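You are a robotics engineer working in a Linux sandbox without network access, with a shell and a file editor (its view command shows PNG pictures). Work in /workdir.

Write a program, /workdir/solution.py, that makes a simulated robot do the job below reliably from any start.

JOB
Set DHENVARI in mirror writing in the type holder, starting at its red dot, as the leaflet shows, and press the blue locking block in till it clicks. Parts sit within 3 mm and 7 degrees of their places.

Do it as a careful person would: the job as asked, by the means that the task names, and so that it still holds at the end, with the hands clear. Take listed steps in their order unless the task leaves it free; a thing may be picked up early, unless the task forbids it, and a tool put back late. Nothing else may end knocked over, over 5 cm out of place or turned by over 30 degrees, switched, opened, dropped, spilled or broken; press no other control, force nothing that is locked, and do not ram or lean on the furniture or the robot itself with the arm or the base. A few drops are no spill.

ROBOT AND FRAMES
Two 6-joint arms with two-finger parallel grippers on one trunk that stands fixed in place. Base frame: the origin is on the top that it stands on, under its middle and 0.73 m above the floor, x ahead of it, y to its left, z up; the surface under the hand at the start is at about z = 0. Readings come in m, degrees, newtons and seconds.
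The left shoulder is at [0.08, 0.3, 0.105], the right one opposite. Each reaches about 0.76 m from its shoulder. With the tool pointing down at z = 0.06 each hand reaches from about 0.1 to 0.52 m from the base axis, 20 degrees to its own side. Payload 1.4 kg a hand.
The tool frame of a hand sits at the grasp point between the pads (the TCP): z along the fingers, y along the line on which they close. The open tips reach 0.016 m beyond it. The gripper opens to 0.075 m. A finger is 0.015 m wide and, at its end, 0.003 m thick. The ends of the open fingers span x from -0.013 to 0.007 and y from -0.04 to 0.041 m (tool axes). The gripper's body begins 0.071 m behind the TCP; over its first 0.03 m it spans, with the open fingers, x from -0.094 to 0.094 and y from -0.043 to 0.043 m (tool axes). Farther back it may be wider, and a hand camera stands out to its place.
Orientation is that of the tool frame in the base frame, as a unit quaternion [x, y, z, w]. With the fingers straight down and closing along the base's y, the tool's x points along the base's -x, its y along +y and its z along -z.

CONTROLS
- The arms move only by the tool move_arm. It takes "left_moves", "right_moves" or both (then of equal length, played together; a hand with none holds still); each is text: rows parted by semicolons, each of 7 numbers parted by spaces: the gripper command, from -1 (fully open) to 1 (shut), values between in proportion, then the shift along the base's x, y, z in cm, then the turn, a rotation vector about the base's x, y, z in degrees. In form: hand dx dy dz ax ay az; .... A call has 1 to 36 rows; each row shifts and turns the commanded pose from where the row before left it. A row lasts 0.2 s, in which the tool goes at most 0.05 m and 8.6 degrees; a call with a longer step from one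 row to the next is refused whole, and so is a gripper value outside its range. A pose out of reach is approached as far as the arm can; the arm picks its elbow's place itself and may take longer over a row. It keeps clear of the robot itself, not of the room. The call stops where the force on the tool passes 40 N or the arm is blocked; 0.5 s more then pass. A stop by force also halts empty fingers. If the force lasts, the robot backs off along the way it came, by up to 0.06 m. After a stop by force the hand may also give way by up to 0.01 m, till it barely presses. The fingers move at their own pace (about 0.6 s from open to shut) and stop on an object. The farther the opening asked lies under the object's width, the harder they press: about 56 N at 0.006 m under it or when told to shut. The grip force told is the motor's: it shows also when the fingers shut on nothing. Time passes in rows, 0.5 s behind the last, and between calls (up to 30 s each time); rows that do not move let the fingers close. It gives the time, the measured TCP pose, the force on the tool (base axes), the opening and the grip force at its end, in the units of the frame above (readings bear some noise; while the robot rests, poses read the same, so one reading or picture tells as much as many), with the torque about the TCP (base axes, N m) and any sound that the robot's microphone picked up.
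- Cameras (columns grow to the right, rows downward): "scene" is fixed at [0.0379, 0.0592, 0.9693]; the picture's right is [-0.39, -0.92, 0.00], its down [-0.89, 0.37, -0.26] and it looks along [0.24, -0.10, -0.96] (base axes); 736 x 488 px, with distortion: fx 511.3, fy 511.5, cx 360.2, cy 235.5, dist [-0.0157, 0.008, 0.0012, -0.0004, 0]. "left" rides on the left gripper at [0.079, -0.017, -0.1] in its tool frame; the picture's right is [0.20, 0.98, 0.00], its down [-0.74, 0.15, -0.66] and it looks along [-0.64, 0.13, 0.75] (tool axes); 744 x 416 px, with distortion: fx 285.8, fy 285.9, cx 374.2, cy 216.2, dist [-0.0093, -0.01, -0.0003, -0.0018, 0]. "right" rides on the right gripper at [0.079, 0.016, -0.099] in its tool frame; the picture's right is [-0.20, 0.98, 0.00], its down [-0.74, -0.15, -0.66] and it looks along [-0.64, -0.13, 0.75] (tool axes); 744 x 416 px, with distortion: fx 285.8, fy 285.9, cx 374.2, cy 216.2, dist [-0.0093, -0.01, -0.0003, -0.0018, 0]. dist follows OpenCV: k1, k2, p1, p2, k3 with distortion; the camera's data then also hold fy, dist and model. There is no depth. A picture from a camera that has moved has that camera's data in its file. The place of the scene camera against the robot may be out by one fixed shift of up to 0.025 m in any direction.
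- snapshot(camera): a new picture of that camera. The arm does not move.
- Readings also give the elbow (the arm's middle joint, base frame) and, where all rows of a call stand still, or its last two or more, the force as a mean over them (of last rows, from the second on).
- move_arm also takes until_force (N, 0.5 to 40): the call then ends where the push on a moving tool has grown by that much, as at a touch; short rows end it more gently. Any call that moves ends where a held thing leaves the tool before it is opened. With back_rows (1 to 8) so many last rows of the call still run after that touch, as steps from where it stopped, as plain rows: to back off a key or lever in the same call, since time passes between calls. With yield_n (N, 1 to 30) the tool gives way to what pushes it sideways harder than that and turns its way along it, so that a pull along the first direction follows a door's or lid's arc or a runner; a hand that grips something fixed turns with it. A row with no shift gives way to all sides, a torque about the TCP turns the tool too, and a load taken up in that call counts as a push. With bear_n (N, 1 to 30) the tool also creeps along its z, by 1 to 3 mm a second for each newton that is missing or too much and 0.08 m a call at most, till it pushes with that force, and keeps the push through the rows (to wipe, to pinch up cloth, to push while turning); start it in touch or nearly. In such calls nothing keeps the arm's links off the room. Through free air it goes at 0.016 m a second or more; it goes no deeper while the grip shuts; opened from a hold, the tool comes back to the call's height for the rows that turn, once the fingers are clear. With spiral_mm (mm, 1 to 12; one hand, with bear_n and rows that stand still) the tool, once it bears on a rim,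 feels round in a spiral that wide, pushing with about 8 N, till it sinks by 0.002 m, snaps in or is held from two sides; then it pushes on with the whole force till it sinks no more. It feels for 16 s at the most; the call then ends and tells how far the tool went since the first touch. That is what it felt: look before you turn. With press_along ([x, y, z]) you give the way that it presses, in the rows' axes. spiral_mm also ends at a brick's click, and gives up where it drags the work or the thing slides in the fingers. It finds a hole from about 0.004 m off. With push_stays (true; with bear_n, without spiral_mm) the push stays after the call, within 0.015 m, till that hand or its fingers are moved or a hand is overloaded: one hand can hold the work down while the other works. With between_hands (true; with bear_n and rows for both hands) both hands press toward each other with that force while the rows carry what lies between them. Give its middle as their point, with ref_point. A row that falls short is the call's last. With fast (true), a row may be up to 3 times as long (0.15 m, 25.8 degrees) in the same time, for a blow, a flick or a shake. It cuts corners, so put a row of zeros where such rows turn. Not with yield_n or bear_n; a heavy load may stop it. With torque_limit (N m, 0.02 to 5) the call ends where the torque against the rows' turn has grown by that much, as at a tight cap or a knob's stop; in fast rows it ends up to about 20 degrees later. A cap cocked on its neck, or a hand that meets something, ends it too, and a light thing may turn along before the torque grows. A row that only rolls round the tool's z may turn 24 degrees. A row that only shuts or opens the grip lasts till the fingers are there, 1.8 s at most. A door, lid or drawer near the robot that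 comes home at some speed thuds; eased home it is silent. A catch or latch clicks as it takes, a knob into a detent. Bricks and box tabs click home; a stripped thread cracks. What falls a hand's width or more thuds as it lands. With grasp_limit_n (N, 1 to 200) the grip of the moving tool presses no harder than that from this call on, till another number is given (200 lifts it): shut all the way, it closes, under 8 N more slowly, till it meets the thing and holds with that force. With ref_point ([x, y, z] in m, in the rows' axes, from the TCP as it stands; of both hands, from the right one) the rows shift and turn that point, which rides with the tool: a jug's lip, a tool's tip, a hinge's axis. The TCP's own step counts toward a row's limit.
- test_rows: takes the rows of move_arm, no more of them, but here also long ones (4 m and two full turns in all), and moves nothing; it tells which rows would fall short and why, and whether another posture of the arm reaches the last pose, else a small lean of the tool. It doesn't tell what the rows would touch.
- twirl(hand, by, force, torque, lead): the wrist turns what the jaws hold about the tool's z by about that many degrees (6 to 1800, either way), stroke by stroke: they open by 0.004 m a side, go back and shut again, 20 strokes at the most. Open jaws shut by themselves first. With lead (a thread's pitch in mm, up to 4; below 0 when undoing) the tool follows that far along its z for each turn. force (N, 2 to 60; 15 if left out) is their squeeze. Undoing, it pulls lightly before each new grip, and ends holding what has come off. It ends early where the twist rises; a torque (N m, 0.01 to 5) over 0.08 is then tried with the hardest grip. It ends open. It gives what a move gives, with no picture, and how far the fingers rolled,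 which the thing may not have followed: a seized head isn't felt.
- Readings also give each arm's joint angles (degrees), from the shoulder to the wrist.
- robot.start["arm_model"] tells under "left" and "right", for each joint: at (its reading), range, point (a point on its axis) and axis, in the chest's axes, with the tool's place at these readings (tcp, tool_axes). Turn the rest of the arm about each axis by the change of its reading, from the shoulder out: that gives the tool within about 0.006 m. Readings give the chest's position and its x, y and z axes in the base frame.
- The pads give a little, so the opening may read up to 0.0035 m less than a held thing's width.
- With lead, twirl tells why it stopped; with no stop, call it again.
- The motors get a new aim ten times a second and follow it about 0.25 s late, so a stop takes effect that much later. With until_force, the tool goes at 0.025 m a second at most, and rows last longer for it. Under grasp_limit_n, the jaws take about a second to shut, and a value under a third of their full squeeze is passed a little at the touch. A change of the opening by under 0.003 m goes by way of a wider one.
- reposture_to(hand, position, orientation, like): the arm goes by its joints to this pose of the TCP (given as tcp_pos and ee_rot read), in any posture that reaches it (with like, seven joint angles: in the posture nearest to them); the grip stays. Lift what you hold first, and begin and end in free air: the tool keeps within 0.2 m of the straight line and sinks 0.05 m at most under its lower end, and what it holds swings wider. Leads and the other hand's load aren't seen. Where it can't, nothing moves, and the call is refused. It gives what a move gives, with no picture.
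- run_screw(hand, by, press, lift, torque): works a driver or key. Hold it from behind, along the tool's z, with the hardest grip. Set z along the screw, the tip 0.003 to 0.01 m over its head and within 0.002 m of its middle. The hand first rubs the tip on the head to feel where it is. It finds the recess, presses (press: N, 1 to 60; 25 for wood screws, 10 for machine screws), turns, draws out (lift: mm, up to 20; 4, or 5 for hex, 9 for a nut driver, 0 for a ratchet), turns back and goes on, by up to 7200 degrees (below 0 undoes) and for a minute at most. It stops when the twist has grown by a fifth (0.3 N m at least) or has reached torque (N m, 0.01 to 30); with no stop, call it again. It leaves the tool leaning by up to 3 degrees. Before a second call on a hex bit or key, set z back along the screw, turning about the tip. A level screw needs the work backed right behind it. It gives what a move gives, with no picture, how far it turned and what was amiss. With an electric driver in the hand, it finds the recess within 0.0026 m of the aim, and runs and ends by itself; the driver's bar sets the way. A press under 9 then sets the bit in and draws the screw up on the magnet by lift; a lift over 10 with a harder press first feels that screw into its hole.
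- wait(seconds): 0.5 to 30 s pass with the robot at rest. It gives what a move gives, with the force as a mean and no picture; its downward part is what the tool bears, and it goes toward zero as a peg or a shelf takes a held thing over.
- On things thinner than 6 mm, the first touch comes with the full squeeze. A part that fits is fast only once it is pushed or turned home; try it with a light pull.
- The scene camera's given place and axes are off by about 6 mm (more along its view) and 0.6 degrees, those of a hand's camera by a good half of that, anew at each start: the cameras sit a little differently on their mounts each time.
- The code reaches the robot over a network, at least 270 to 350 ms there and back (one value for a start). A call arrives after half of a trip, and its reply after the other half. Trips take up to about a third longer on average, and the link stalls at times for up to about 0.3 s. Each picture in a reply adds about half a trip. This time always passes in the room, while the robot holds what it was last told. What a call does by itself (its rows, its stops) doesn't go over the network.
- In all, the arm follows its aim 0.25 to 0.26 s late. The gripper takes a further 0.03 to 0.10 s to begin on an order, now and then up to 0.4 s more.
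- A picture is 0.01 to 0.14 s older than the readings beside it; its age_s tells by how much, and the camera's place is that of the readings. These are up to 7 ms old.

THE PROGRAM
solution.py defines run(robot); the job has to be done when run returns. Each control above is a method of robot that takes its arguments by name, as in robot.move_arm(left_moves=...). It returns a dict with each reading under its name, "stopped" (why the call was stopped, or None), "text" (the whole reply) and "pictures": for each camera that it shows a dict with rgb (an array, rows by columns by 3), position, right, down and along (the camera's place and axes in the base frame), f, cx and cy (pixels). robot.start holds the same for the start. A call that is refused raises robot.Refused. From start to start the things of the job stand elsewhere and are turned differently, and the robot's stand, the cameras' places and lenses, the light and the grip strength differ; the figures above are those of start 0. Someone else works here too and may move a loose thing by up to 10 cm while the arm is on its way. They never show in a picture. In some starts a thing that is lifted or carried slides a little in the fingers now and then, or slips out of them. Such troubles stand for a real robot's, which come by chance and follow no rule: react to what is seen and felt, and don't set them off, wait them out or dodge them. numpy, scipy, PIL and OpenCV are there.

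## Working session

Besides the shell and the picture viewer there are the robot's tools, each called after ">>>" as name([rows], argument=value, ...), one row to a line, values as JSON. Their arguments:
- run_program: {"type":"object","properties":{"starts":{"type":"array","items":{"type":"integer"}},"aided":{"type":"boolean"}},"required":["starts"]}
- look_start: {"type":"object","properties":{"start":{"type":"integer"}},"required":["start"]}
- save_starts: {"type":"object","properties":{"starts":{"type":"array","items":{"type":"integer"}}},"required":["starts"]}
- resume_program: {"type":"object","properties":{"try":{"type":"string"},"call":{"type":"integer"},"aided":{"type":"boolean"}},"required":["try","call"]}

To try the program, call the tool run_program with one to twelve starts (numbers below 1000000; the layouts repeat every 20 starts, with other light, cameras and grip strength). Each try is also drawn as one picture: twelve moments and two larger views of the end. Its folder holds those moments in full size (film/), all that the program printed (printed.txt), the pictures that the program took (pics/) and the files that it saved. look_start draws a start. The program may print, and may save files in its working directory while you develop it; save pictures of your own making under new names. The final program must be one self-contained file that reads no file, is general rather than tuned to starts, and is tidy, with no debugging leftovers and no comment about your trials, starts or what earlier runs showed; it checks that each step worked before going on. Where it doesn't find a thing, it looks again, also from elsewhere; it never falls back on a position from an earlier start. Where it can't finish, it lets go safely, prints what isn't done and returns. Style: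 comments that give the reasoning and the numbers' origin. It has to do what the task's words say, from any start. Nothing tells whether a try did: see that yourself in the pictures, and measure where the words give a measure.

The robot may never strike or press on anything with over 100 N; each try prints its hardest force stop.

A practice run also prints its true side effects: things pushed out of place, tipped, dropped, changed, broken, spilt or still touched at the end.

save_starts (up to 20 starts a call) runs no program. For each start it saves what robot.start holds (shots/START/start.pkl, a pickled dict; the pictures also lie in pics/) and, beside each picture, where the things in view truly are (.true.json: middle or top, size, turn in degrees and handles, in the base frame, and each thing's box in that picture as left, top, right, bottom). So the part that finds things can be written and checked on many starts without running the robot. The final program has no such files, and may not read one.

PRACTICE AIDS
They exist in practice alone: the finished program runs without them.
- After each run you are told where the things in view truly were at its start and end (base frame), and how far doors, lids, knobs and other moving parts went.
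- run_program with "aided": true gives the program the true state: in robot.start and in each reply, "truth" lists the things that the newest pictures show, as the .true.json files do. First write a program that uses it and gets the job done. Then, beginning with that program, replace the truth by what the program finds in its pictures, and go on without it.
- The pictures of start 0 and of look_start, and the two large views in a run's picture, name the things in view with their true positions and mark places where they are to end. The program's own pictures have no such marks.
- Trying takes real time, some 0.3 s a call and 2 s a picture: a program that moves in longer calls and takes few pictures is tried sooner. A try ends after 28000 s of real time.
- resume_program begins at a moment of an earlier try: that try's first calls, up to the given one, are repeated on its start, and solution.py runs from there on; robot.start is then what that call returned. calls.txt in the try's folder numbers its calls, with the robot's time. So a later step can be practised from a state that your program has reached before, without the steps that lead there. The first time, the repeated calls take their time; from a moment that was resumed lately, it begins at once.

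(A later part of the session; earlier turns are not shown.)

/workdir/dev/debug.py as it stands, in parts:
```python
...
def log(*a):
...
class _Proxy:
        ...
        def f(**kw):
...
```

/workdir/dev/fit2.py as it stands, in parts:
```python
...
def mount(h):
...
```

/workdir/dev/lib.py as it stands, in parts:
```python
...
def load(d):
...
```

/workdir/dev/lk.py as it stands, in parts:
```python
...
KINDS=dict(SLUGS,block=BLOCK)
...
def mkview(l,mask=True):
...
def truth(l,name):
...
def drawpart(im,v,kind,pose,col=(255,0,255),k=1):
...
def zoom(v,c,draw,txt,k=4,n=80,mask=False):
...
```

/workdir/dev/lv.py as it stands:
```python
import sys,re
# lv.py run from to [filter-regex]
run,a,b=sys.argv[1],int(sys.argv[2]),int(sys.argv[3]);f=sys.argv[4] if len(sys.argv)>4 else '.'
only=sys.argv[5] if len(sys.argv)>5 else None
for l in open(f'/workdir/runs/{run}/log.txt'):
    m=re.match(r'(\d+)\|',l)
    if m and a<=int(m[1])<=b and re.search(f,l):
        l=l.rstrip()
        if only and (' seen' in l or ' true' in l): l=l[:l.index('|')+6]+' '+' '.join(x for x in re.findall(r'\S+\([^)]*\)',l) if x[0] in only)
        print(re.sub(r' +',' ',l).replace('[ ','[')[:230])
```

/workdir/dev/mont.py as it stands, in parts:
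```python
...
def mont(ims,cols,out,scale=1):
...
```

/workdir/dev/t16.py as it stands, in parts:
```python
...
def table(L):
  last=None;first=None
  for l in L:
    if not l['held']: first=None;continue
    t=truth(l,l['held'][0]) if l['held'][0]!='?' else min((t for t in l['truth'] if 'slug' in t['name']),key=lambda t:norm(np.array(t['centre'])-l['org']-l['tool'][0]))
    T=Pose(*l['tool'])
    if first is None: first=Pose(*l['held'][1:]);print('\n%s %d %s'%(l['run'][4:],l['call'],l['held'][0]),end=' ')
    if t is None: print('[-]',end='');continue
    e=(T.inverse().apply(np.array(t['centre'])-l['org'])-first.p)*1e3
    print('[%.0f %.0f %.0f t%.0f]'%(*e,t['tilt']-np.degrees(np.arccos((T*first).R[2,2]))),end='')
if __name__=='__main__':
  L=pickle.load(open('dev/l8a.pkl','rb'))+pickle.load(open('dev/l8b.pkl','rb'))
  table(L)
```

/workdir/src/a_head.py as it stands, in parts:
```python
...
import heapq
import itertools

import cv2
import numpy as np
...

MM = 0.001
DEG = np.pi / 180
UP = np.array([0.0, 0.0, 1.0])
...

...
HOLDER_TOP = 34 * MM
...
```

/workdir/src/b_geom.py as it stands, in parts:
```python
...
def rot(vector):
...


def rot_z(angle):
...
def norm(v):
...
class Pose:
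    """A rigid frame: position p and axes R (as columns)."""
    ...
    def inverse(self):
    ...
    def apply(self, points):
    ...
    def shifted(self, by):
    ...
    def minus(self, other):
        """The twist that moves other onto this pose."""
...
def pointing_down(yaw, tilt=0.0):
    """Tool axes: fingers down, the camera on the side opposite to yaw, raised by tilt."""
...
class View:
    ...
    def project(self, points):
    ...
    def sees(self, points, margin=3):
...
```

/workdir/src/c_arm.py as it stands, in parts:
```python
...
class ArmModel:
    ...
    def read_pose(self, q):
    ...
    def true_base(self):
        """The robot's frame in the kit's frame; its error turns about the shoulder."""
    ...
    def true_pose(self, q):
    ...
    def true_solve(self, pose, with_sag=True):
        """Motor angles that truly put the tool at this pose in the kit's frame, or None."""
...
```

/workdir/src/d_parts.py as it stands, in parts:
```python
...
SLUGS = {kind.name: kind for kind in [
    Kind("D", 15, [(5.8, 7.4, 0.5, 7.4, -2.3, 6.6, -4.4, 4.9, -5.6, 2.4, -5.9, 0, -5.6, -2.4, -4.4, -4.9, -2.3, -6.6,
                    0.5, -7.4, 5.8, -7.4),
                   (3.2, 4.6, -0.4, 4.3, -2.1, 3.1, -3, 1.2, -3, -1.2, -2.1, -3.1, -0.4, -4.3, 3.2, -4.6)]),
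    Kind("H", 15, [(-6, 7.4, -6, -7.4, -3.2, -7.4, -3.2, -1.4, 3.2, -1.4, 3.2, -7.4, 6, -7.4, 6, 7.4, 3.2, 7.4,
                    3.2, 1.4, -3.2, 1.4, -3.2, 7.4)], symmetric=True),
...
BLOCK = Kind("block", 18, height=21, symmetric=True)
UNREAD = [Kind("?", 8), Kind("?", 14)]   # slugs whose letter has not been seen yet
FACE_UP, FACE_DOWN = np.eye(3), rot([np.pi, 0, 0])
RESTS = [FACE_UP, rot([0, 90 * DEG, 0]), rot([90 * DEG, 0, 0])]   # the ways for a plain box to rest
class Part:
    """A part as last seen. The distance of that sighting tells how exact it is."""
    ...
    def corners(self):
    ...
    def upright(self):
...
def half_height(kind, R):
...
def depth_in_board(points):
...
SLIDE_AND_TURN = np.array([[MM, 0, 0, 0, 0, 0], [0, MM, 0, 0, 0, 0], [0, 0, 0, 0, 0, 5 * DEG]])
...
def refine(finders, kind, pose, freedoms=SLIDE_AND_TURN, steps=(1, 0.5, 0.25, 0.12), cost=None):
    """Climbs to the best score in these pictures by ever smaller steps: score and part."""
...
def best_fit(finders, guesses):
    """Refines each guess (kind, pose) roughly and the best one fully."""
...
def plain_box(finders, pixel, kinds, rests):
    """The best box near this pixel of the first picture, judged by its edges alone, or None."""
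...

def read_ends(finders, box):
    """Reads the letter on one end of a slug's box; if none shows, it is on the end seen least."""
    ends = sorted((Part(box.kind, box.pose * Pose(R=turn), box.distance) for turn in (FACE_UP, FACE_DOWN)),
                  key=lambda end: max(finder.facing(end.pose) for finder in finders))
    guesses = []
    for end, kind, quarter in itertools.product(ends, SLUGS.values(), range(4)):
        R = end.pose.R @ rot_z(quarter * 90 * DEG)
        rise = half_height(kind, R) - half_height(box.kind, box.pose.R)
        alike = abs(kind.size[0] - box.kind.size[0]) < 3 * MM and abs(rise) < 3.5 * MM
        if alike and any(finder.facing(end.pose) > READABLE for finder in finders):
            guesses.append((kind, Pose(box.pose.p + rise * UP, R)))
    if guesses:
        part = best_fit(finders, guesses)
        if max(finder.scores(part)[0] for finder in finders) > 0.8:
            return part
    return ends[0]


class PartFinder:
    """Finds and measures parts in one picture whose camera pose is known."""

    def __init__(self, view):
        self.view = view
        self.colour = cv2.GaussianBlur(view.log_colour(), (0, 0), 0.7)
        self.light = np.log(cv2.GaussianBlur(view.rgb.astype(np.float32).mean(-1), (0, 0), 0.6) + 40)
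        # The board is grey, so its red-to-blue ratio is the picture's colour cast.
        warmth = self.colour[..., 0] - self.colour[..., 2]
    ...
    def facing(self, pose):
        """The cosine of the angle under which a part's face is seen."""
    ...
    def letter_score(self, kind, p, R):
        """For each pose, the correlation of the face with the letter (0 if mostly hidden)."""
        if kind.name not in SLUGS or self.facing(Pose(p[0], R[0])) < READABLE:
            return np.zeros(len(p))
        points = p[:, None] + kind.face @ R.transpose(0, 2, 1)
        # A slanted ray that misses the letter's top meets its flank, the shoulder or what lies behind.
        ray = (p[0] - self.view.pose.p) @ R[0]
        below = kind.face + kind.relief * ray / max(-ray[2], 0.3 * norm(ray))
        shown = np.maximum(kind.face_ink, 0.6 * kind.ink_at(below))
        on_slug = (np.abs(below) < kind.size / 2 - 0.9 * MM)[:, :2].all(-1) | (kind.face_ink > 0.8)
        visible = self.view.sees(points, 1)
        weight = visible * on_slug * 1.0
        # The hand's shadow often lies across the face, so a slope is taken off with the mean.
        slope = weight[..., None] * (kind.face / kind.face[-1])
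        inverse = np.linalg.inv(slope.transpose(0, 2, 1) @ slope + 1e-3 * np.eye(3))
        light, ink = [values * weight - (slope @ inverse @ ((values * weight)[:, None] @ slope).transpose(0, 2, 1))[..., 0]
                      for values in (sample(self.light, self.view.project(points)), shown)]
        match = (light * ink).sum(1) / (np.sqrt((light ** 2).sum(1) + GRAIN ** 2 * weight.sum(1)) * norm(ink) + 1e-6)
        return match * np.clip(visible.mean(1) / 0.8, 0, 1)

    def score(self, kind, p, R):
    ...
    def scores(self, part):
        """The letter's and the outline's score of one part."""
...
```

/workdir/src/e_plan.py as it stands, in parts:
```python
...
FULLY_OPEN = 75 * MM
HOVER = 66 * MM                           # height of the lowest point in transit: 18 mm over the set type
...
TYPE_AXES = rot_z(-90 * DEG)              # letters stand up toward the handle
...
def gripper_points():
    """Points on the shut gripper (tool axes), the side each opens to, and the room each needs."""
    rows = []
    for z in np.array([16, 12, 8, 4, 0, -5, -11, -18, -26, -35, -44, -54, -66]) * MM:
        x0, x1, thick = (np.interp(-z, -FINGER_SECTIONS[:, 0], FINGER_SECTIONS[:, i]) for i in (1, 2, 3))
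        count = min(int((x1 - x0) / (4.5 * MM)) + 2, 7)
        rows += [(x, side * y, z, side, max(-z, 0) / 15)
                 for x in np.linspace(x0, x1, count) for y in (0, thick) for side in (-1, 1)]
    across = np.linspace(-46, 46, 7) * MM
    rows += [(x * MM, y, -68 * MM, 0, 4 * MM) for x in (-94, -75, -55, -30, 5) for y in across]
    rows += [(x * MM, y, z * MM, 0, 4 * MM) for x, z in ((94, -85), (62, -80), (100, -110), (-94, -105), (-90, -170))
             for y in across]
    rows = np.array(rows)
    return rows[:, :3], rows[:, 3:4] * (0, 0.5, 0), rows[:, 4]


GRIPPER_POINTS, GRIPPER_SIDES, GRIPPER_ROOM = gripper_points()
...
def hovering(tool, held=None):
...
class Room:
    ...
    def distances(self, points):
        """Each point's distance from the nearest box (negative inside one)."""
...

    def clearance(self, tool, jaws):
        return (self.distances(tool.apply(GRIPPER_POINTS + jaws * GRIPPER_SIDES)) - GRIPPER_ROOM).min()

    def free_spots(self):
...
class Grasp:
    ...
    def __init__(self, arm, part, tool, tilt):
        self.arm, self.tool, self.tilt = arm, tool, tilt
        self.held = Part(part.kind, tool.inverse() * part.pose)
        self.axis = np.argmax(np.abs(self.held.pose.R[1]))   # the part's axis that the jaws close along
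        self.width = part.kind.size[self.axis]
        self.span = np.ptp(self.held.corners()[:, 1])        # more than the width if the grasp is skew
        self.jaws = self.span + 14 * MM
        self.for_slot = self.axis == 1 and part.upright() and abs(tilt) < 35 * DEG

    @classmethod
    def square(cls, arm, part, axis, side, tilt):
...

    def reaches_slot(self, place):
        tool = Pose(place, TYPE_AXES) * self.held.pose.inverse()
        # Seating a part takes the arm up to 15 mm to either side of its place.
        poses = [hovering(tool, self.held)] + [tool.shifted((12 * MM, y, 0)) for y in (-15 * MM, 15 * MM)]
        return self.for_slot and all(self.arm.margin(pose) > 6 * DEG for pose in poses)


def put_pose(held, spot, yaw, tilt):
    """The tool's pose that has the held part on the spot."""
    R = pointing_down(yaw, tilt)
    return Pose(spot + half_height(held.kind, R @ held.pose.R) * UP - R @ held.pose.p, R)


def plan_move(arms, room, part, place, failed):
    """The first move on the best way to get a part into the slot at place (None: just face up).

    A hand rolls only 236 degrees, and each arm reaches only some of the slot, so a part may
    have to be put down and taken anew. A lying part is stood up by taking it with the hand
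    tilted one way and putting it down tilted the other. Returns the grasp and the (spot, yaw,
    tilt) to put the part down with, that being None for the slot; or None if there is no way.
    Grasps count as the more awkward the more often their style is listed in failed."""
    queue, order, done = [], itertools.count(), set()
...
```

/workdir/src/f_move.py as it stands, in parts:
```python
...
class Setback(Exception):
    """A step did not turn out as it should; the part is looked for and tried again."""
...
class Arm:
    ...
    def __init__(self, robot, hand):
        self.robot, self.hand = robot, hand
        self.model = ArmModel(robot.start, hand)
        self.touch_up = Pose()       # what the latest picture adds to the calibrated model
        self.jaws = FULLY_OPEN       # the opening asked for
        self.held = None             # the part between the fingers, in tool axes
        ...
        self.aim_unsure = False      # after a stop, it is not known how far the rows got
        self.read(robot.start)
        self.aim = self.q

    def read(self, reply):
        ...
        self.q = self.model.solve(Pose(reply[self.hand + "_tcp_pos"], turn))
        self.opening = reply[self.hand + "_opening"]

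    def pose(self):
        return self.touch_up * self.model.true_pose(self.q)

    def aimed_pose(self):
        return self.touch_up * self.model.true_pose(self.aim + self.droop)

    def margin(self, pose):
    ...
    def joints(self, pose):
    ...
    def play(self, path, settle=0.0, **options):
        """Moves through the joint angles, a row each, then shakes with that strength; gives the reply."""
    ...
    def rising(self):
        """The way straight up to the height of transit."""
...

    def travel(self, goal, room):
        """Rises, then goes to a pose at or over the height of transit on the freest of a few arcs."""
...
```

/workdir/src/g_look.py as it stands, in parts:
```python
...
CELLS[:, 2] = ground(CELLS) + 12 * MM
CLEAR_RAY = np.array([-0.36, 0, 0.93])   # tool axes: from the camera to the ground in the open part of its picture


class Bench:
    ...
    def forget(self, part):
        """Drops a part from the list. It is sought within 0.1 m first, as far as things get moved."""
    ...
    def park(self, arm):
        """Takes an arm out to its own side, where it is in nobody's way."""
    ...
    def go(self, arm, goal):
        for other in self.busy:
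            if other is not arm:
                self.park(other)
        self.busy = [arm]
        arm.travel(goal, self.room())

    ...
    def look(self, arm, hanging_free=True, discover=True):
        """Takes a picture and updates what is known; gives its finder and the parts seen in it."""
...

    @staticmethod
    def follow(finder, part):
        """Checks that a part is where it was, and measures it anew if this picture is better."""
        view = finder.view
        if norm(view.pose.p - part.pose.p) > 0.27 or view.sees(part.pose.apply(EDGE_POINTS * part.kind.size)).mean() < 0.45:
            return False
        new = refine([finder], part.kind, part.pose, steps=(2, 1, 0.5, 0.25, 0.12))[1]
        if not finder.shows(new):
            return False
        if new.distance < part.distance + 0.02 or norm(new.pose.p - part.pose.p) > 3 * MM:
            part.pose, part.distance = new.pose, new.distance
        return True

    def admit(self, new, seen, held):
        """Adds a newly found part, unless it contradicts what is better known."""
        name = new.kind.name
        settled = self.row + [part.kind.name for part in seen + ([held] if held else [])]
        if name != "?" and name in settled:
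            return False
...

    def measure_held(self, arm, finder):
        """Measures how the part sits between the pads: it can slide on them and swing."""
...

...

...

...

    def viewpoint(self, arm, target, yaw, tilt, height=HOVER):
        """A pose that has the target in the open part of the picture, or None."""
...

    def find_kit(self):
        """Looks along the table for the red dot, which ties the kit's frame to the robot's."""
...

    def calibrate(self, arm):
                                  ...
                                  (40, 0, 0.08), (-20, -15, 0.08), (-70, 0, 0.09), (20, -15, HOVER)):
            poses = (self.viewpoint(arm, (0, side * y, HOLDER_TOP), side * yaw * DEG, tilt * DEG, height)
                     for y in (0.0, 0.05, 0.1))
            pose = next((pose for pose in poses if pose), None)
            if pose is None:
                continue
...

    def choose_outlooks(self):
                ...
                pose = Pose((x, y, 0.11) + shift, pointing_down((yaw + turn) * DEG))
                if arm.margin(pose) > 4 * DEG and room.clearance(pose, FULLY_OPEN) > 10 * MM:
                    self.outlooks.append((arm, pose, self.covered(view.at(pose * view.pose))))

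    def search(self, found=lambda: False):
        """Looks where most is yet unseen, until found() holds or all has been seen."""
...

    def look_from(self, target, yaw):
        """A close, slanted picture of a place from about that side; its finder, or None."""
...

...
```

```bash
cd /workdir; export OMP_NUM_THREADS=1; python - <<'E'
import re
p='src/d_parts.py';s=open(p).read()
s=s.replace("        return match * np.clip(visible.mean(1) / 0.8, 0, 1)\n","        return match * min(visible[0].mean() / 0.7, 1)   # alike for all, or poses would flee from the fingers\n")
open(p,'w').write(s)
E
cat > dev/t18.py <<'E'
from lk import *
L=pickle.load(open('dev/l8a.pkl','rb'))+pickle.load(open('dev/l8b.pkl','rb'))
first=None
for l in L:
    if not l['held']: first=None;continue
    K=KINDS.get(l['held'][0]); 
    if K is None: continue
    T=Pose(*l['tool'])
    if first is None: first=Pose(*l['held'][1:]);print('\n%s %d %s'%(l['run'][9:],l['call'],l['held'][0]),end=' ')
    t=truth(l,K.name)
    if t is None: continue
    v=mkview(l);f=PartFinder(v);g=T*first
    x,y,z=T.R.T;down=-UP+y*y[2];down/=norm(down);side=np.cross(y,down)
    G=np.array(list(itertools.product(np.arange(-1,12.1,0.5),(0,-0.7,0.7),(0,-0.6,0.6))))
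    G=G[np.argsort(norm(G))]
    p=g.p+G@np.array([down,side,y])*MM;R=np.repeat(g.R[None],len(p),0)
    sc=f.score(K,p,R)-np.abs(G)@(0.01,0.03,0.02);b=np.argmax(sc)
    near=sc[np.abs(G[:,0])<=1].max()
    e=(np.array(t['centre'])-l['org']-g.p)*1e3
    print('[%.1f/%.1f g%.2f %.2f %.2f]'%(G[b,0],e@down,sc[b]-near,*f.scores(Part(K,Pose(p[b],g.R)))),end='')
E
python dev/t18.py
```

```text
7 70 D [1.0/0.4 g0.00 0.83 0.66][1.0/0.6 g0.00 0.79 0.49]
7 88 H [1.5/1.1 g0.02 0.90 0.69][2.0/1.9 g0.01 0.91 0.58]
7 106 E [1.0/2.5 g0.00 0.75 0.57][0.5/1.8 g0.00 0.79 0.51]
7 124 E [1.0/-0.1 g0.00 0.92 0.62][1.0/0.5 g0.00 0.89 0.57]
7 145 E [1.0/0.6 g0.00 0.82 0.59][0.5/1.2 g0.00 0.80 0.60]
7 163 N [0.0/0.8 g0.00 0.85 0.63]
7 175 N [0.5/-0.3 g0.00 0.68 0.67][0.5/-0.6 g0.00 0.68 0.48]
7 196 V [4.5/4.4 g2.23 0.66 0.61][4.0/4.6 g2.00 0.71 0.53]
7 214 A [0.5/-0.8 g0.00 0.71 0.59][0.0/-1.2 g0.00 0.77 0.73]
7 233 R [0.0/0.7 g0.00 0.51 0.60]
7 248 R [1.0/0.4 g0.00 0.79 0.55][1.0/0.1 g0.00 0.80 0.57]
7 266 I [3.5/-0.2 g0.09 0.68 0.13][4.0/-0.7 g0.12 0.67 0.19]
0 70 D [0.5/0.7 g0.00 0.81 0.70][0.5/0.0 g0.00 0.68 0.71]
0 91 D [1.0/0.4 g0.00 0.86 0.68][0.0/0.3 g0.00 0.88 0.71]
0 110 H [0.0/0.1 g0.00 0.87 0.60][0.5/0.1 g0.00 0.90 0.70]
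0 143 E [0.0/-4.3 g0.00 0.00 0.23]
0 157 E [0.0/0.2 g0.00 0.79 0.62]
0 178 E [-0.5/0.1 g0.00 0.00 0.72]
0 191 E [1.0/0.3 g0.00 0.72 0.62][0.5/0.4 g0.00 0.73 0.55]
0 212 N [0.0/0.6 g0.00 0.94 0.72][0.0/0.3 g0.00 0.94 0.69]
0 231 V [0.5/0.4 g0.00 0.57 0.57][0.0/0.6 g0.00 0.67 0.52]
0 249 A [0.0/-1.0 g0.00 0.75 0.61][0.5/-1.0 g0.00 0.81 0.68]
0 268 R [1.5/-0.4 g0.01 0.92 0.73]
0 282 R [0.0/0.6 g0.00 0.77 0.64][0.0/0.0 g0.00 0.85 0.58]
0 300 I [1.5/-0.1 g0.02 0.83 0.66][1.0/0.7 g0.00 0.84 0.69]
0 324 block [-0.5/0.2 g0.00 0.00 0.70][0.5/-0.4 g0.00 0.00 0.53]
11 71 D [1.0/1.4 g0.00 0.89 0.72][1.0/0.8 g0.00 0.91 0.75]
11 90 H [-0.5/-1.1 g0.00 0.86 0.64][-0.5/-1.0 g0.00 0.81 0.66]
11 109 E [0.5/0.8 g0.00 0.77 0.51][0.0/0.8 g0.00 0.80 0.53]
11 127 N [0.0/-0.3 g0.00 0.94 0.72][0.5/0.0 g0.00 0.94 0.72]
11 145 V [0.0/0.2 g0.00 0.96 0.70]
11 157 V [0.0/0.2 g0.00 0.86 0.71][0.0/0.8 g0.00 0.89 0.63]
11 176 A [0.0/-0.2 g0.00 0.90 0.70]
11 188 A [1.5/0.1 g0.09 0.82 0.61][1.5/0.3 g0.04 0.84 0.56]
11 211 R [0.5/-0.7 g0.00 0.79 0.73][0.5/-0.3 g0.00 0.79 0.66]
3 79 D [0.0/0.7 g0.00 0.78 0.65][0.0/0.4 g0.00 0.65 0.62]
9 74 D [0.5/-0.7 g0.00 0.87 0.84][0.5/-0.0 g0.00 0.80 0.83]
9 95 D [1.0/1.1 g0.00 0.85 0.63][1.0/0.2 g0.00 0.87 0.70]
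9 114 H [-0.5/0.2 g0.00 0.88 0.63][-0.5/0.2 g0.00 0.84 0.73]
9 132 E [1.0/-0.0 g0.00 0.85 0.66][1.0/0.0 g0.00 0.76 0.67]
9 150 N [0.0/0.7 g0.00 0.81 0.71][0.0/0.5 g0.00 0.74 0.70]
9 171 V [0.0/0.6 g0.00 0.58 0.64]
9 185 V [0.0/1.0 g0.00 0.96 0.67]
9 197 V [0.0/-0.6 g0.00 0.86 0.70][0.0/-0.3 g0.00 0.90 0.66]
9 216 A [4.5/3.9 g1.07 0.85 0.61][4.0/3.8 g0.68 0.87 0.55]
9 247 A [0.5/0.5 g0.00 0.84 0.69][0.5/0.0 g0.00 0.90 0.58]
9 267 R [0.0/-0.7 g0.00 0.74 0.73][0.0/-0.4 g0.00 0.83 0.61]
9 288 I [0.0/0.7 g0.00 0.83 0.40][0.0/0.9 g0.00 0.80 0.48]
9 317 block [0.0/-0.9 g0.00 0.00 0.71][0.5/-1.1 g0.00 0.00 0.60]
9 340 block [-0.5/-0.4 g0.00 0.00 0.63][0.0/-1.3 g0.00 0.00 0.48]
```

```bash
cd /workdir; export OMP_NUM_THREADS=1; cat > dev/t15.py <<'E'
from lk import *
L=pickle.load(open('dev/l8a.pkl','rb'))+pickle.load(open('dev/l8b.pkl','rb'))
ims=[]
for run,calls in (('008_start7',(260,263,266,268)),('008_start9',(282,285,288,290))):
    for c in calls:
        l=min((l for l in L if l['run']==run),key=lambda l:abs(l['call']-c));v=mkview(l);K=KINDS['I']
        t=truth(l,'I');P=Pose(np.array(t['centre'])-l['org'],rot_z(t['yaw']*DEG))
        if l['held']: P.R=(Pose(*l['tool'])*Pose(*l['held'][1:])).R
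        f=PartFinder(v);n=refine([f],K,P,steps=(2,1,.5,.25,.12))[1]
        ims.append(zoom(v,P.p,lambda im,w,k:drawpart(im,w,K,P,k=k),'%s %d %s %.2f %.2f'%(run[9:],l['call'],((n.pose.p-P.p)*1e3).round(1),*f.scores(n)),4,90,True))
mont(ims,4,'v/a.png')
E
python dev/t15.py; python dev/lv.py 008_start7 257 277 'seen|true|miss|gripped|held|foot' I | cut -c1-120
```

```text
258| seen 
258| true I(102 206 24|-167 t0)
260| seen I(101.1 203.0 24.0|14 up|0.37 0.34)
260| true I(102 206 24|-167 t0)
263| seen I(101.1 203.0 24.0|14 up|0.61 0.43)
263| true I(102 206 24|-167 t0)
263| grasp miss [1.2 -1.5 -1.9 -0.2 -0.1 -0. ]
264| gripped I 0.02 0.0191
266| held I 0.66 0.26 [4.2 -0.7 0.7 -0. 5.7 -0. ] now [-2.5 -0.7 19.6]
266| seen 
266| true I(5 48 76|91 t6)
268| held I 0.68 0.61 [-5.1 -0.2 1.6 -0. 22.3 0. ] now [-11.9 -0.2 20.5]
268| seen 
268| true I(-1 47 53|90 t6)
268| foot I [-3.3 5.2 15.7] [22.3 5.9 -1.2]
269| foot I [0.1 5.5 2.1] [0.6 6. 0.2]
270| foot I [0.7 5.8 1.8] [0.1 6.8 0.2]
271| foot I [-0.2 4.9 0.4] [-0.4 0.2 -0. ]
272| foot I [-1.1 -3.9 0.9] [-1.9 -0.1 0.3]
273| foot I [-0.1 -2.1 1. ] [-1.4 -0.1 0.2]
276| seen 
276| true I(-0 51 28|170 t90)
```

View /workdir/v/a.png

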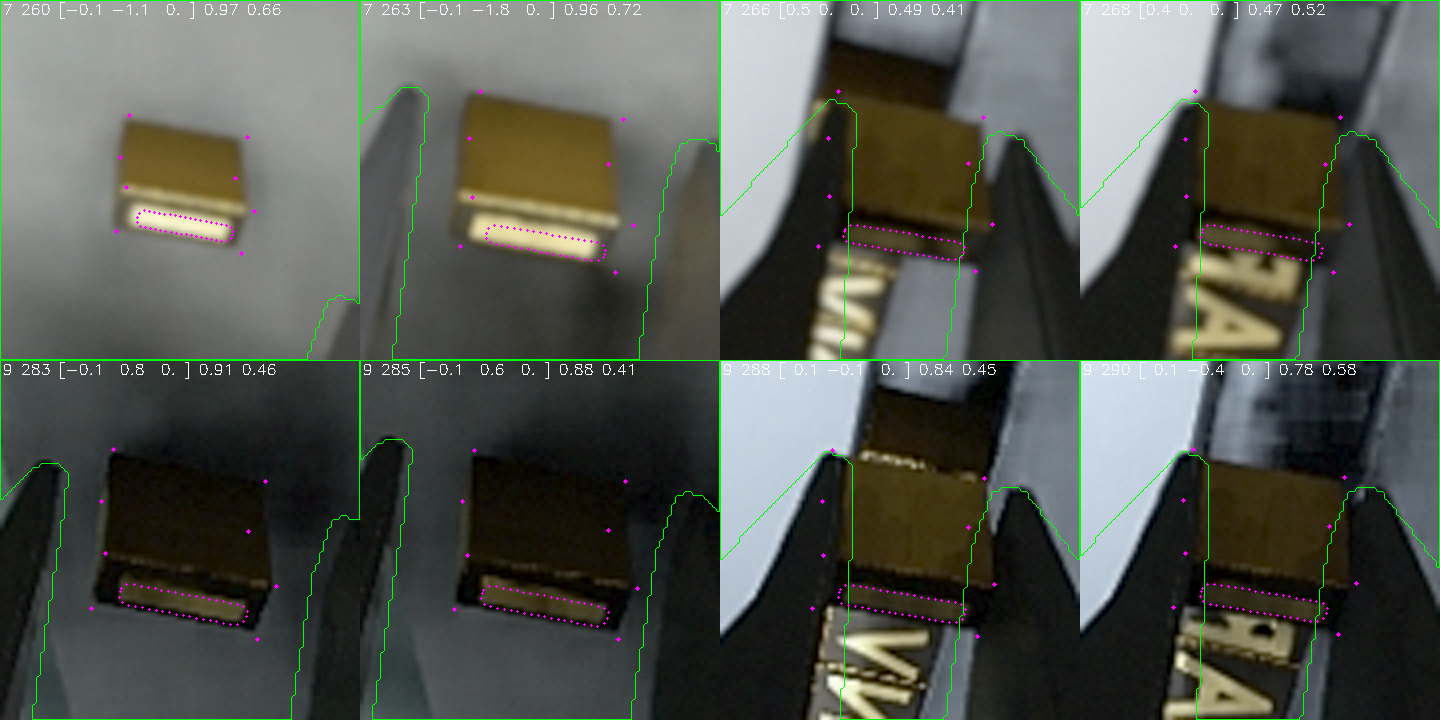

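```bash
cd /workdir; cat > dev/seats.py <<'E'
import re,sys,glob,numpy as np
rows=[]
for f in sorted(glob.glob(f'runs/{sys.argv[1]}_*/log.txt')):
    cur=None
    for l in open(f):
        if 'PLAN' in l: cur=dict(run=f.split('/')[1][9:],hand=l.split()[3][0],kind=l.split()[2],f=[]);rows.append(cur)
        m=re.search(r'foot \S+ \[([^\]]*)\] \[([^\]]*)\]',l)
        if m and cur is not None: cur['f'].append([float(x) for x in (m[1]+' '+m[2]).split()])
S=[r for r in rows if len(r['f'])>=6 and r['kind']!='block']
np.set_printoptions(precision=1,suppress=True,linewidth=200)
for h in 'lr':
    A=np.array([r['f'][:6] for r in S if r['hand']==h]);print(h,len(A))
    for st in range(6): print('  ',st,*[n+str(np.percentile(A[:,st,i],[0,10,50,90,100])) for i,n in enumerate('xyz')],'yaw',np.percentile(A[:,st,5],[0,50,100]))
for r in rows:
    if r['kind']=='block' and r['f']: print(r['run'],r['hand'],' '.join('(%.1f %.1f %.1f)'%tuple(f[:3]) for f in r['f']))
E
python dev/seats.py 008
```

```text
l 63
   0 x[-5.  -4.1 -2.5 -0.8  0.2] y[2.4 3.7 5.6 7.5 8.7] z[11.4 12.4 14.8 16.7 17.5] yaw [-1.2  0.   0.5]
   1 x[-3.8 -2.2 -1.2  0.   0.6] y[2.9 3.5 4.5 6.  7.6] z[ 2.1  4.7  6.5  8.6 10.4] yaw [-0.5  0.   0.4]
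   2 x[-0.4  0.2  1.4  2.5  3.3] y[4.1 5.6 6.5 7.9 9.1] z[-2.7 -1.2  0.8  2.   3.8] yaw [-0.3  0.1  0.5]
   3 x[-1.7 -0.6  0.3  1.4  1.7] y[3.2 4.5 5.5 6.4 7.4] z[-6.7 -4.7 -2.6 -0.2  0.6] yaw [-0.6 -0.2  0.3]
   4 x[-1.9 -1.1 -0.3  0.8  1.9] y[-7.9 -6.3 -4.2 -1.2  0.7] z[-2.1 -0.2  1.3  2.9  4.1] yaw [-0.2  0.1  0.7]
   5 x[-1.6 -0.9  0.4  1.4  1.9] y[-4.4 -2.9 -1.2  0.3  2.3] z[-2.   0.   1.3  2.7  4.1] yaw [-0.3  0.1  0.4]
r 30
   0 x[-4.9 -3.7 -1.8 -0.5  0.2] y[3.6 4.7 6.  7.4 7.9] z[10.4 13.5 15.4 16.5 17.8] yaw [-0.3  0.   0.5]
   1 x[-3.  -2.3 -1.1 -0.3  0. ] y[4.6 5.3 7.2 8.1 8.4] z[-0.5  1.5  6.9  8.2 10.8] yaw [-0.3 -0.   0.4]
   2 x[-0.5  0.   0.8  1.5  3.4] y[2.8 3.9 5.5 6.6 7.2] z[-0.3  0.2  1.4  3.2  4.9] yaw [-0.4 -0.2  0.2]
   3 x[-1.9 -1.2 -0.8  0.3  1.2] y[4.3 5.8 6.9 8.  8.5] z[-4.8 -2.6 -1.1 -0.2  1.7] yaw [-0.2  0.   0.3]
   4 x[-0.5 -0.2  0.8  1.8  3.1] y[-3.  -2.3 -0.8  1.8  3.9] z[-3.1 -1.8 -0.5  0.7  2.1] yaw [-0.2  0.1  0.8]
   5 x[-0.8 -0.5  0.2  1.2  2.2] y[-1.8 -1.   0.3  3.   4.7] z[-2.9 -1.7 -0.8  0.3  2.1] yaw [-0.3  0.1  0.4]
0 r (-3.5 1.3 13.6) (-1.9 -0.8 12.8) (-1.8 0.1 11.7) (1.4 0.7 7.8) (-0.6 2.7 6.4) (-0.9 3.3 5.9) (-1.0 3.5 5.2) (-1.0 3.7 4.4) (-1.1 4.3 3.2) (-0.1 2.0 7.2)
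1 r (-1.3 2.2 15.1) (-3.0 -2.4 9.8) (-3.2 -2.1 9.4) (0.7 -2.2 3.6) (-0.7 0.2 -0.2) (-1.7 1.0 -0.7) (-1.8 1.1 -1.2) (-1.7 1.3 -1.4) (-1.8 1.9 -2.3) (-1.5 0.7 0.0)
10 r (-1.9 4.2 14.7) (2.1 2.2 11.8) (0.7 2.9 6.6) (1.6 2.2 4.9) (0.1 3.6 4.1) (-0.6 4.1 2.2) (-0.7 4.2 -1.1) (-0.7 5.0 -3.2) (-0.5 7.2 -5.8) (0.2 5.3 -3.4)
4 l (-2.0 3.8 16.8) (-3.0 -4.3 13.3) (-2.0 -4.2 7.5) (1.3 -2.2 5.1) (1.3 -3.9 3.0) (2.2 -2.2 1.5) (2.0 -2.0 -2.7) (2.1 -1.6 -4.6) (0.7 0.1 -8.6) (1.9 -0.4 -2.7)
5 l (-2.8 4.0 15.4) (-4.3 -1.3 12.2) (-3.2 -0.9 8.0) (-2.7 -1.0 6.9) (-3.1 -1.2 7.9) (-0.0 0.8 -2.2) (-0.0 0.8 -2.7) (-0.2 0.6 -5.4)
5 l (-0.2 1.4 22.0) (-0.3 -1.4 21.3) (0.1 -0.1 20.8) (1.3 1.6 20.4) (0.8 1.0 20.2) (-0.4 2.8 18.0) (-0.4 3.4 14.6)
5 l (-0.4 3.4 21.8) (-0.7 0.2 20.7) (0.3 0.3 19.9) (1.0 2.2 19.5) (0.7 1.8 19.4) (0.0 3.7 18.1) (0.1 17.4 15.8) (-0.7 18.5 2.5) (-2.2 20.2 -1.2) (-1.7 13.1 5.4)
5 l (-2.9 2.1 15.4) (-2.0 0.4 11.8) (-1.5 0.7 9.6) (-0.7 0.3 9.2) (-1.1 0.0 7.8) (-0.9 0.2 7.1) (-1.1 -0.3 4.6) (-2.9 -1.1 1.8)
5 l (-1.2 2.1 15.8) (0.0 -4.8 14.2) (-0.3 -4.6 7.2) (1.0 -3.4 6.7) (0.3 -4.7 5.9) (1.1 -3.1 5.2) (1.5 -3.3 4.5) (0.5 -2.4 0.3)
5 l (-3.3 0.8 15.9) (-4.3 -2.6 13.2) (-2.8 -2.3 7.9) (-1.7 -1.7 7.7) (-2.1 -2.6 6.4) (-1.3 -1.3 5.9) (-1.4 -2.6 3.9) (-2.8 -2.0 1.3)
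6 r (-3.7 3.6 13.1) (-2.5 0.6 8.5) (-2.5 1.1 6.6) (2.8 0.7 4.4) (0.8 2.9 -1.8) (0.7 3.2 -2.8) (0.7 3.5 -3.4) (0.9 3.7 -3.7) (0.8 4.4 -5.0) (0.3 2.3 2.2)
6 l (-2.4 2.1 15.4) (-2.6 -1.6 14.5) (-2.0 -2.1 10.0) (1.6 -0.6 2.7) (-0.0 -1.6 0.2) (1.3 -0.5 -0.5) (1.1 -0.9 -1.6) (1.8 -0.5 -2.0) (1.7 -0.7 -2.6) (1.1 -0.1 -0.9)
8 l (1.3 3.6 17.6) (-6.2 -3.2 10.7) (-3.5 -3.0 8.0) (-2.4 -2.5 7.8) (-2.7 -3.4 9.0) (-1.5 -2.6 8.8) (0.7 -1.9 -1.9) (0.8 -2.4 -2.5) (-1.4 -2.1 -6.2) (-0.2 -2.5 -1.7)
9 r (-2.0 -0.1 15.0) (-1.7 -1.3 10.4) (-0.2 -0.5 6.7) (1.4 -0.7 5.9) (-0.6 0.9 -0.1) (-0.7 1.3 -1.1) (-0.8 1.6 -1.5) (-0.4 1.4 -2.2) (-0.9 2.1 -2.7) (0.2 0.3 4.7)
9 l (-2.5 5.4 14.6) (-1.3 -2.8 13.4) (-1.4 -3.1 8.6) (1.1 -0.9 0.8) (0.0 -1.7 -0.2) (0.6 -0.5 -0.8) (0.8 -0.2 -1.3) (0.6 -0.7 -1.7) (0.2 -0.8 -3.0) (1.1 -0.5 0.0)
```

```bash
cd /workdir; cat > dev/closeups.py <<'E'
import re,sys,glob,numpy as np
A=[]
for f in sorted(glob.glob(f'runs/{sys.argv[1]}_*/log.txt')):
    for l in open(f):
        if 'PLAN' in l: kind=l.split()[2];tilt=l.split()[5]
        if '| seen' in l: last=l
        if 'grasp miss' in l:
            m=re.search(r' '+re.escape(kind)+r'\([^|]*\|([^|]*)\|(\S+) (\S+)\)',last)
            A.append((float(m[2]),float(m[3]),kind,tilt,f.split('/')[1][9:],l.split('|')[0]))
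L=[a for a in A if a[0]!=0];print(len(L),np.percentile([a[0] for a in L],[0,5,10,25,50]),np.percentile([a[1] for a in L],[0,5,10,25,50]));print(sorted(L)[:12])
L=[a for a in A if a[0]==0];print(len(L),np.percentile([a[1] for a in L],[0,5,10,25,50]))
E
python dev/closeups.py 008; grep -h SETBACK runs/008_*/log.txt | sed 's/^[0-9]*| SETBACK [A-Za-z]* //' | cut -c1-60| sort | uniq -c
```

```text
149 [0.33  0.842 0.88  0.92  0.95 ] [0.28 0.43 0.47 0.51 0.61]
[(0.33, 0.37, 'R', '0.', '7', '230'), (0.61, 0.43, 'I', '0.', '7', '263'), (0.73, 0.57, 'V', '0.', '6', '225'), (0.77, 0.76, 'E', '0.', '0', '152'), (0.8, 0.73, 'E', '0.', '0', '154'), (0.81, 0.6, 'R', '-27.', '4', '269'), (0.82, 0.52, 'H', '-27.', '10', '104'), (0.83, 0.56, 'N', '-27.', '8', '167'), (0.86, 0.63, 'D', '0.', '10', '71'), (0.87, 0.4, 'D', '-14.', '3', '76'), (0.87, 0.49, 'D', '0.', '6', '71'), (0.87, 0.5, 'N', '-14.', '9', '147')]
50 [0.45   0.4945 0.51   0.625  0.685 ]
      7 it does not show in its place
      2 it has been moved
     13 it has not come to sit in its place
      6 it is no longer where it was
      4 the left arm has no free way
      5 the left arm was stopped: stopped in row 4 (left hand): the 
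      1 the left arm was stopped: stopped in row 7 (left hand): the 
      4 the right arm cannot reach a pose
      1 the right arm has no free way
      1 the right arm was stopped: stopped in row 1 (right hand): th
     16 what was taken for a part does not show from other sides
```

```bash
cd /workdir; export OMP_NUM_THREADS=1; cp -r src /tmp/src008; python - <<'E'
def edit(p,*pairs):
    s=open(p).read()
    for a,b in pairs:
        assert s.count(a)==1,(p,a,s.count(a))
        s=s.replace(a,b)
    open(p,'w').write(s)
def between(p,a,b,new):
    s=open(p).read();i=s.index(a);j=s.index(b,i) if b else len(s)
    open(p,'w').write(s[:i]+new+s[j:])

# ---- parts
between('src/d_parts.py','def read_ends(','class PartFinder','''def read_letter(finders, box):
    """The slug that fills about this box and whose letter shows in one of the pictures, or None."""
    shifts = np.array(list(itertools.product((0, -1, 1), repeat=3))) @ SLIDE_AND_TURN * 1.4
    guesses = []
    for kind, turn in itertools.product(SLUGS.values(), Rotation.create_group("O").as_matrix()):
        R = box.pose.R @ turn
        pose = Pose(box.pose.p + (half_height(kind, R) - half_height(box.kind, box.pose.R)) * UP, R)
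        # Edges alone mix up sides that differ by 4 to 6 mm.
        if np.abs(np.abs(turn) @ kind.size - box.kind.size).max() < 6.5 * MM:
            p, R = pose.p + shifts[:, :3], Rotation.from_rotvec(shifts[:, 3:]).as_matrix() @ R
            guesses.append((max(finder.letter_score(kind, p, R).max() for finder in finders), kind, pose))
    part = best_fit(finders, [guess[1:] for guess in sorted(guesses, key=lambda guess: -guess[0])[:12]])
    log("letter", part.kind.name, part.pose.p / MM, part.pose.R[:, 2], [("%.2f %.2f %.2f" % (finder.facing(part.pose), *finder.scores(part))) for finder in finders])
    return part if max(finder.scores(part)[0] for finder in finders) > 0.78 else None


''')

# ---- planning
edit('src/e_plan.py',
('''    across = np.linspace(-46, 46, 7) * MM
''','''    # Out of the cameras' sight, each finger has a heel that is the first to meet the table.
    rows += [(x * MM, side * y * MM, z * MM, side, 3 * MM) for x, z in ((-96, -52), (-72, -42))
             for y in (0, 14, 27) for side in (-1, 1)]
    across = np.linspace(-46, 46, 7) * MM
'''),
('''    def clearance(self, tool, jaws):
        return (self.distances(tool.apply(GRIPPER_POINTS + jaws * GRIPPER_SIDES)) - GRIPPER_ROOM).min()
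''','''    def clearance(self, tool, jaws):
        return (self.distances(tool.apply(GRIPPER_POINTS + jaws * GRIPPER_SIDES)) - GRIPPER_ROOM).min()
'''),
('''        self.for_slot = self.axis == 1 and part.upright() and abs(tilt) < 35 * DEG
''','''        self.for_slot = self.axis == 1 and part.upright() and abs(tilt) < 35 * DEG
        self.lean = 1                                        # toward which of the slot's walls it will lean
'''))
between('src/e_plan.py','    def reaches_slot(','def put_pose(','''    def reaches_slot(self, place):
        """Whether the arm can go through all of the seating; chooses the side to lean to."""
        def margin(lean):
            poses = [seating_pose(self.held, place, *step) for step in
                     ((-3 * lean, 8, 0, 6 * lean), (14 * lean, 8, -2, 6 * lean), (0, -14, 0, 0, 3), (0, 0, -30))]
            return min(self.arm.margin(pose) for pose in poses + [hovering(poses[0], self.held)])

        if not self.for_slot:
            return False
        self.lean = 1 if margin(1) > min(margin(-1), 10 * DEG) else -1
        return margin(self.lean) > 4 * DEG


def seating_pose(held, place, x, y, z, across=0.0, along=0.0):
    """The tool's pose with the part's foot so many mm from its place, its top leaning by degrees to +x and +y."""
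    foot = Pose(-held.kind.size[2] / 2 * UP)
    R = rot(np.array([-along, across, 0]) * DEG) @ TYPE_AXES
    return Pose(place + foot.p + np.array([x, y, z]) * MM, R) * (held.pose * foot).inverse()


''')

# ---- moving
edit('src/f_move.py',
('''        self.read(robot.start)
        self.aim = self.q
''','''        self.clicked = False         # whether the last thing heard was a catch taking, not letting go
        self.read(robot.start)
        self.aim = self.home = self.q
'''),
('''        self.opening = reply[self.hand + "_opening"]
''','''        self.opening = reply[self.hand + "_opening"]
        self.force = reply[self.hand + "_wrist_force"][2]
        for sound in re.findall("snap|click|pop", str(reply.get("heard"))):
            self.clicked = sound != "pop"
'''))
edit('src/a_head.py',('import itertools\n','import itertools\nimport re\n'))
between('src/f_move.py','    def travel(',None,'''    def arc(self, start, end, inward, upward):
        """Joint angles from one posture to another, no lower than the height of transit; or None."""
        twist = self.model.read_pose(end).minus(self.model.read_pose(start))
        # Up to 60 mm or 18 degrees a row, with a gentle start and end.
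        way = norm(twist[:3]) + 2 * abs(inward) + 2 * upward
        rows = int(1.5 * max(way / 0.055, np.abs(end - start).sum() / (22 * DEG))) + 2
        foot = self.model.true_base().apply(self.model.points[0])
        path = []
        for share in (1 - np.cos(np.linspace(0, np.pi, rows + 1)[1:-1])) / 2:
            pose = self.pose_at(start + share * (end - start))
            toward = (foot - pose.p) * (1, 1, 0)
            pose.p[2] = max(pose.p[2], hovering(pose, self.held).p[2])
            pose.p += np.sin(np.pi * share) * (inward * toward / norm(toward) + upward * UP)
            q = self.model.true_solve(self.touch_up.inverse() * pose)
            if q is None:
                return None
            path.append(np.clip(q - self.droop, *self.model.range.T))
        return path + [end]

    def freest_way(self, start, end, room):
        """The arc between two postures that keeps the clearest of things, or None if all would touch."""
        def clearance(q):
            pose = self.pose_at(q)
            free = room.clearance(pose, self.jaws)
            return min(free, room.distances(pose.apply(self.held.corners())).min()) if self.held else free

        # No way can be asked to be freer than its ends are.
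        enough = min(clearance(start), clearance(end), 12 * MM)
        best, best_free = None, min(enough - 2 * MM, -2 * MM)
        for bulge in ((0, 0), (0.04, 0), (-0.04, 0), (0, 0.04), (0.08, 0), (-0.08, 0), (0.06, 0.06), (0.13, 0)):
            path = self.arc(start, end, *bulge)
            free = min(map(clearance, path)) if path else -np.inf
            if free > best_free + MM:
                best, best_free = path, free
            if best_free > enough - 2 * MM:
                break
        return best

    def travel(self, goal, room):
        """Rises, then goes to a pose at or over the height of transit, if need be by way of the home posture."""
        if self.aim_unsure:
            self.play(self.rising() or [self.aim], settle=1)
        path = self.rising()
        start, end = path[-1] if path else self.aim, self.joints(goal)
        legs = [self.freest_way(start, end, room)]
        if not all(legs):
            legs = [self.freest_way(start, self.home, room), self.freest_way(self.home, end, room)]
        if not all(legs):
            raise Setback(f"the {self.hand} arm has no free way")
        self.play(sum(legs, path))
''')
edit('src/f_move.py',
('''    def aimed_pose(self):
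        return self.touch_up * self.model.true_pose(self.aim + self.droop)
''','''    def pose_at(self, aim):
        return self.touch_up * self.model.true_pose(aim + self.droop)

    def aimed_pose(self):
        return self.pose_at(self.aim)
'''))

# ---- looking
edit('src/g_look.py',
('''CLEAR_RAY = np.array([-0.36, 0, 0.93])   # tool axes: from the camera to the ground in the open part of its picture
''','''# Tool axes: from the camera to the ground through the open parts of its picture; the middle one first.
CLEAR_RAYS = np.array([(-0.36, 0, 0.93), (-0.33, 0.45, 0.83), (-0.33, -0.45, 0.83)])
'''),
('''        for other in self.busy:
            if other is not arm:
                self.park(other)
        self.busy = [arm]
''','''        for other in self.busy:
            if other is not arm:
                self.park(other)
        self.busy = [arm]
'''),
('''        new = refine([finder], part.kind, part.pose, steps=(2, 1, 0.5, 0.25, 0.12))[1]
''','''
        def cost(_, R):
            # One outline tells a box's turn only to some 10 degrees, so what was known counts too.
            return 0.005 * Rotation.from_matrix(R @ part.pose.R.T).magnitude() / DEG

        new = refine([finder], part.kind, part.pose, steps=(2, 1, 0.5, 0.25, 0.12), cost=cost)[1]
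'''))
between('src/g_look.py','    def measure_held(','    @staticmethod\n    def covered','''    @staticmethod
    def measure_held(arm, finder):
        """Notices if the part has slid down between the pads."""
        tool, kind = arm.pose(), arm.held.kind
        pose, closing = tool * arm.held.pose, tool.R[:, 1]
        down = closing * closing[2] - UP
        # One picture hardly tells a slide from a shift across, so only small shifts are allowed for.
        moves = np.array(list(itertools.product(np.arange(0, 12, 0.5), (0, -0.7, 0.7), (0, -0.6, 0.6))))
        places = pose.p + moves @ [down, np.cross(closing, down), closing] * MM
        scores = finder.score(kind, places, np.tile(pose.R, (len(moves), 1, 1))) - np.abs(moves) @ (0.01, 0.03, 0.02)
        best = np.argmax(scores)
        gain = scores[best] - scores[moves[:, 0] <= 1].max()
        log("held", kind.name, "%.2f %.2f" % finder.scores(Part(kind, Pose(places[best], pose.R))), moves[best], round(gain, 2))
        # Glints and the hand's shadow gain up to a tenth for each point that a score can reach.
        if gain > (0.3 if kind.name in SLUGS else 0.12):
            arm.held = Part(kind, tool.inverse() * pose.shifted(moves[best, 0] * MM * down))

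''')
between('src/g_look.py','    def viewpoint(','    def find_kit','''    @staticmethod
    def viewpoint(arm, target, R, ray, height=HOVER):
        """The pose with these tool axes that has the target on this ray of the camera."""
        tool = hovering(Pose(R=R)).shifted((height - HOVER) * UP)
        camera, ray = tool.apply(arm.model.mount.p), R @ ray
        return tool.shifted((target - camera - ray * (target[2] - camera[2]) / ray[2]) * (1, 1, 0))

    @staticmethod
    def can_look(arm, pose, room):
        return arm.margin(pose) > 5 * DEG and room.clearance(pose, FULLY_OPEN) > 8 * MM

''')
edit('src/g_look.py',
('''            poses = (self.viewpoint(arm, (0, side * y, HOLDER_TOP), side * yaw * DEG, tilt * DEG, height)
                     for y in (0.0, 0.05, 0.1))
            pose = next((pose for pose in poses if pose), None)
''','''            R, room = pointing_down(side * yaw * DEG, tilt * DEG), self.room()
            poses = (self.viewpoint(arm, (-nearer, side * (y + nearer), HOLDER_TOP), R, CLEAR_RAYS[0], height)
                     for y in (0, 0.05, 0.1) for nearer in (0, 0.015, 0.03, 0.045))
            pose = next((pose for pose in poses if self.can_look(arm, pose, room)), None)
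'''),
("arm.margin(pose) > 4 * DEG and room.clearance(pose, FULLY_OPEN) > 10 * MM:","self.can_look(arm, pose, room):"))
between('src/g_look.py','    def look_from(',None,'''    def look_from(self, target, azimuth, elevation, unlike=(), discover=False):
        """A close look at a place from as near to that side as an arm can get.

        The side differs by 20 degrees at least from those of the finders in unlike. Returns
        what look() does, or None and no parts."""
        wanted = rot_z(azimuth) @ (np.cos(elevation), 0, np.sin(elevation))
        taken = [finder.view.pose.p - target for finder in unlike]
        options = []
        for step, tilt, ray in itertools.product(range(24), (-30, -15, 0, 18), CLEAR_RAYS):
            R = pointing_down(step * 15 * DEG, tilt * DEG)
            side = -R @ ray / norm(ray)
            if all(side @ other < np.cos(20 * DEG) * norm(other) for other in taken):
                options += [(norm(side - wanted) + 0.3 * abs(ray[1]) + 0.25 * (arm not in self.busy), arm, R, ray)
                            for arm in self.arms]
        room = self.room()
        for _, arm, R, ray in sorted(options, key=lambda option: option[0]):
            pose = self.viewpoint(arm, target, R, ray)
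            if self.can_look(arm, pose, room):
                arm.jaws = FULLY_OPEN
                self.go(arm, pose)
                return self.look(arm, discover=discover)
        return None, []

    def confirm(self, part):
        """A second look, from above, at a part that did not show; it is forgotten if it is not there."""
        part.distance = np.inf
        if part in self.parts and part in self.look_from(part.pose.p, np.pi, 65 * DEG, discover=True)[1]:
            return True
        if part in self.parts:
            self.forget(part)
        return False

    def examine(self, part):
        """Finds out from pictures from all round what a part is and how it lies."""
        along = part.pose.R[:, 0 if abs(part.pose.R[2, 2]) > 0.5 else 2]
        finders = []
        for turn in (0, 90, 180, 270):
            finder = self.look_from(part.pose.p, np.arctan2(along[1], along[0]) + turn * DEG, 45 * DEG, finders)[0]
            finders += [finder] if finder and finder.view.sees(part.corners()).mean() > 0.7 else []
        # A millimetre cannot be seen, so on the board the block is taken to stand unless it is clearly low.
        rests = RESTS[:2] if part.kind is BLOCK and depth_in_board(part.pose.p) > 0 else RESTS
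        box = finders and plain_box(finders, finders[0].view.project(part.pose.p), [BLOCK] if part.kind is BLOCK else UNREAD, rests)
        log("examined", part.kind.name, part.pose.p / MM, box and (box.kind.size / MM, box.pose.p / MM, box.pose.R[2], [round(float(finder.scores(box)[1]), 2) for finder in finders]))
        if not box or np.median([finder.scores(box)[1] for finder in finders]) < 0.42:
            self.forget(part)
            raise Setback("what was taken for a part does not show from other sides")
        ends = [Part(box.kind, box.pose * Pose(R=turn), box.distance) for turn in (FACE_UP, FACE_DOWN)]
        if part.kind is BLOCK:
            # Its two ends look alike; if it toppled off the board, its top points away from it.
            box = min(ends, key=lambda end: depth_in_board(end.pose.p + 5 * MM * end.pose.R[:, 2]) - end.pose.R[2, 2])
        else:
            # If no letter shows, it is on the end that was seen least.
            box = read_letter(finders, box) or min(ends, key=lambda end: max(finder.facing(end.pose) for finder in finders))
        log("read", box.kind.name, box.pose.R[:, 2], box.pose.R[2])
        box.sure = True
        self.parts = [other for other in self.parts if other is not part]
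        self.admit(box, [], None)
''')
E
```

```text
(no output)
```

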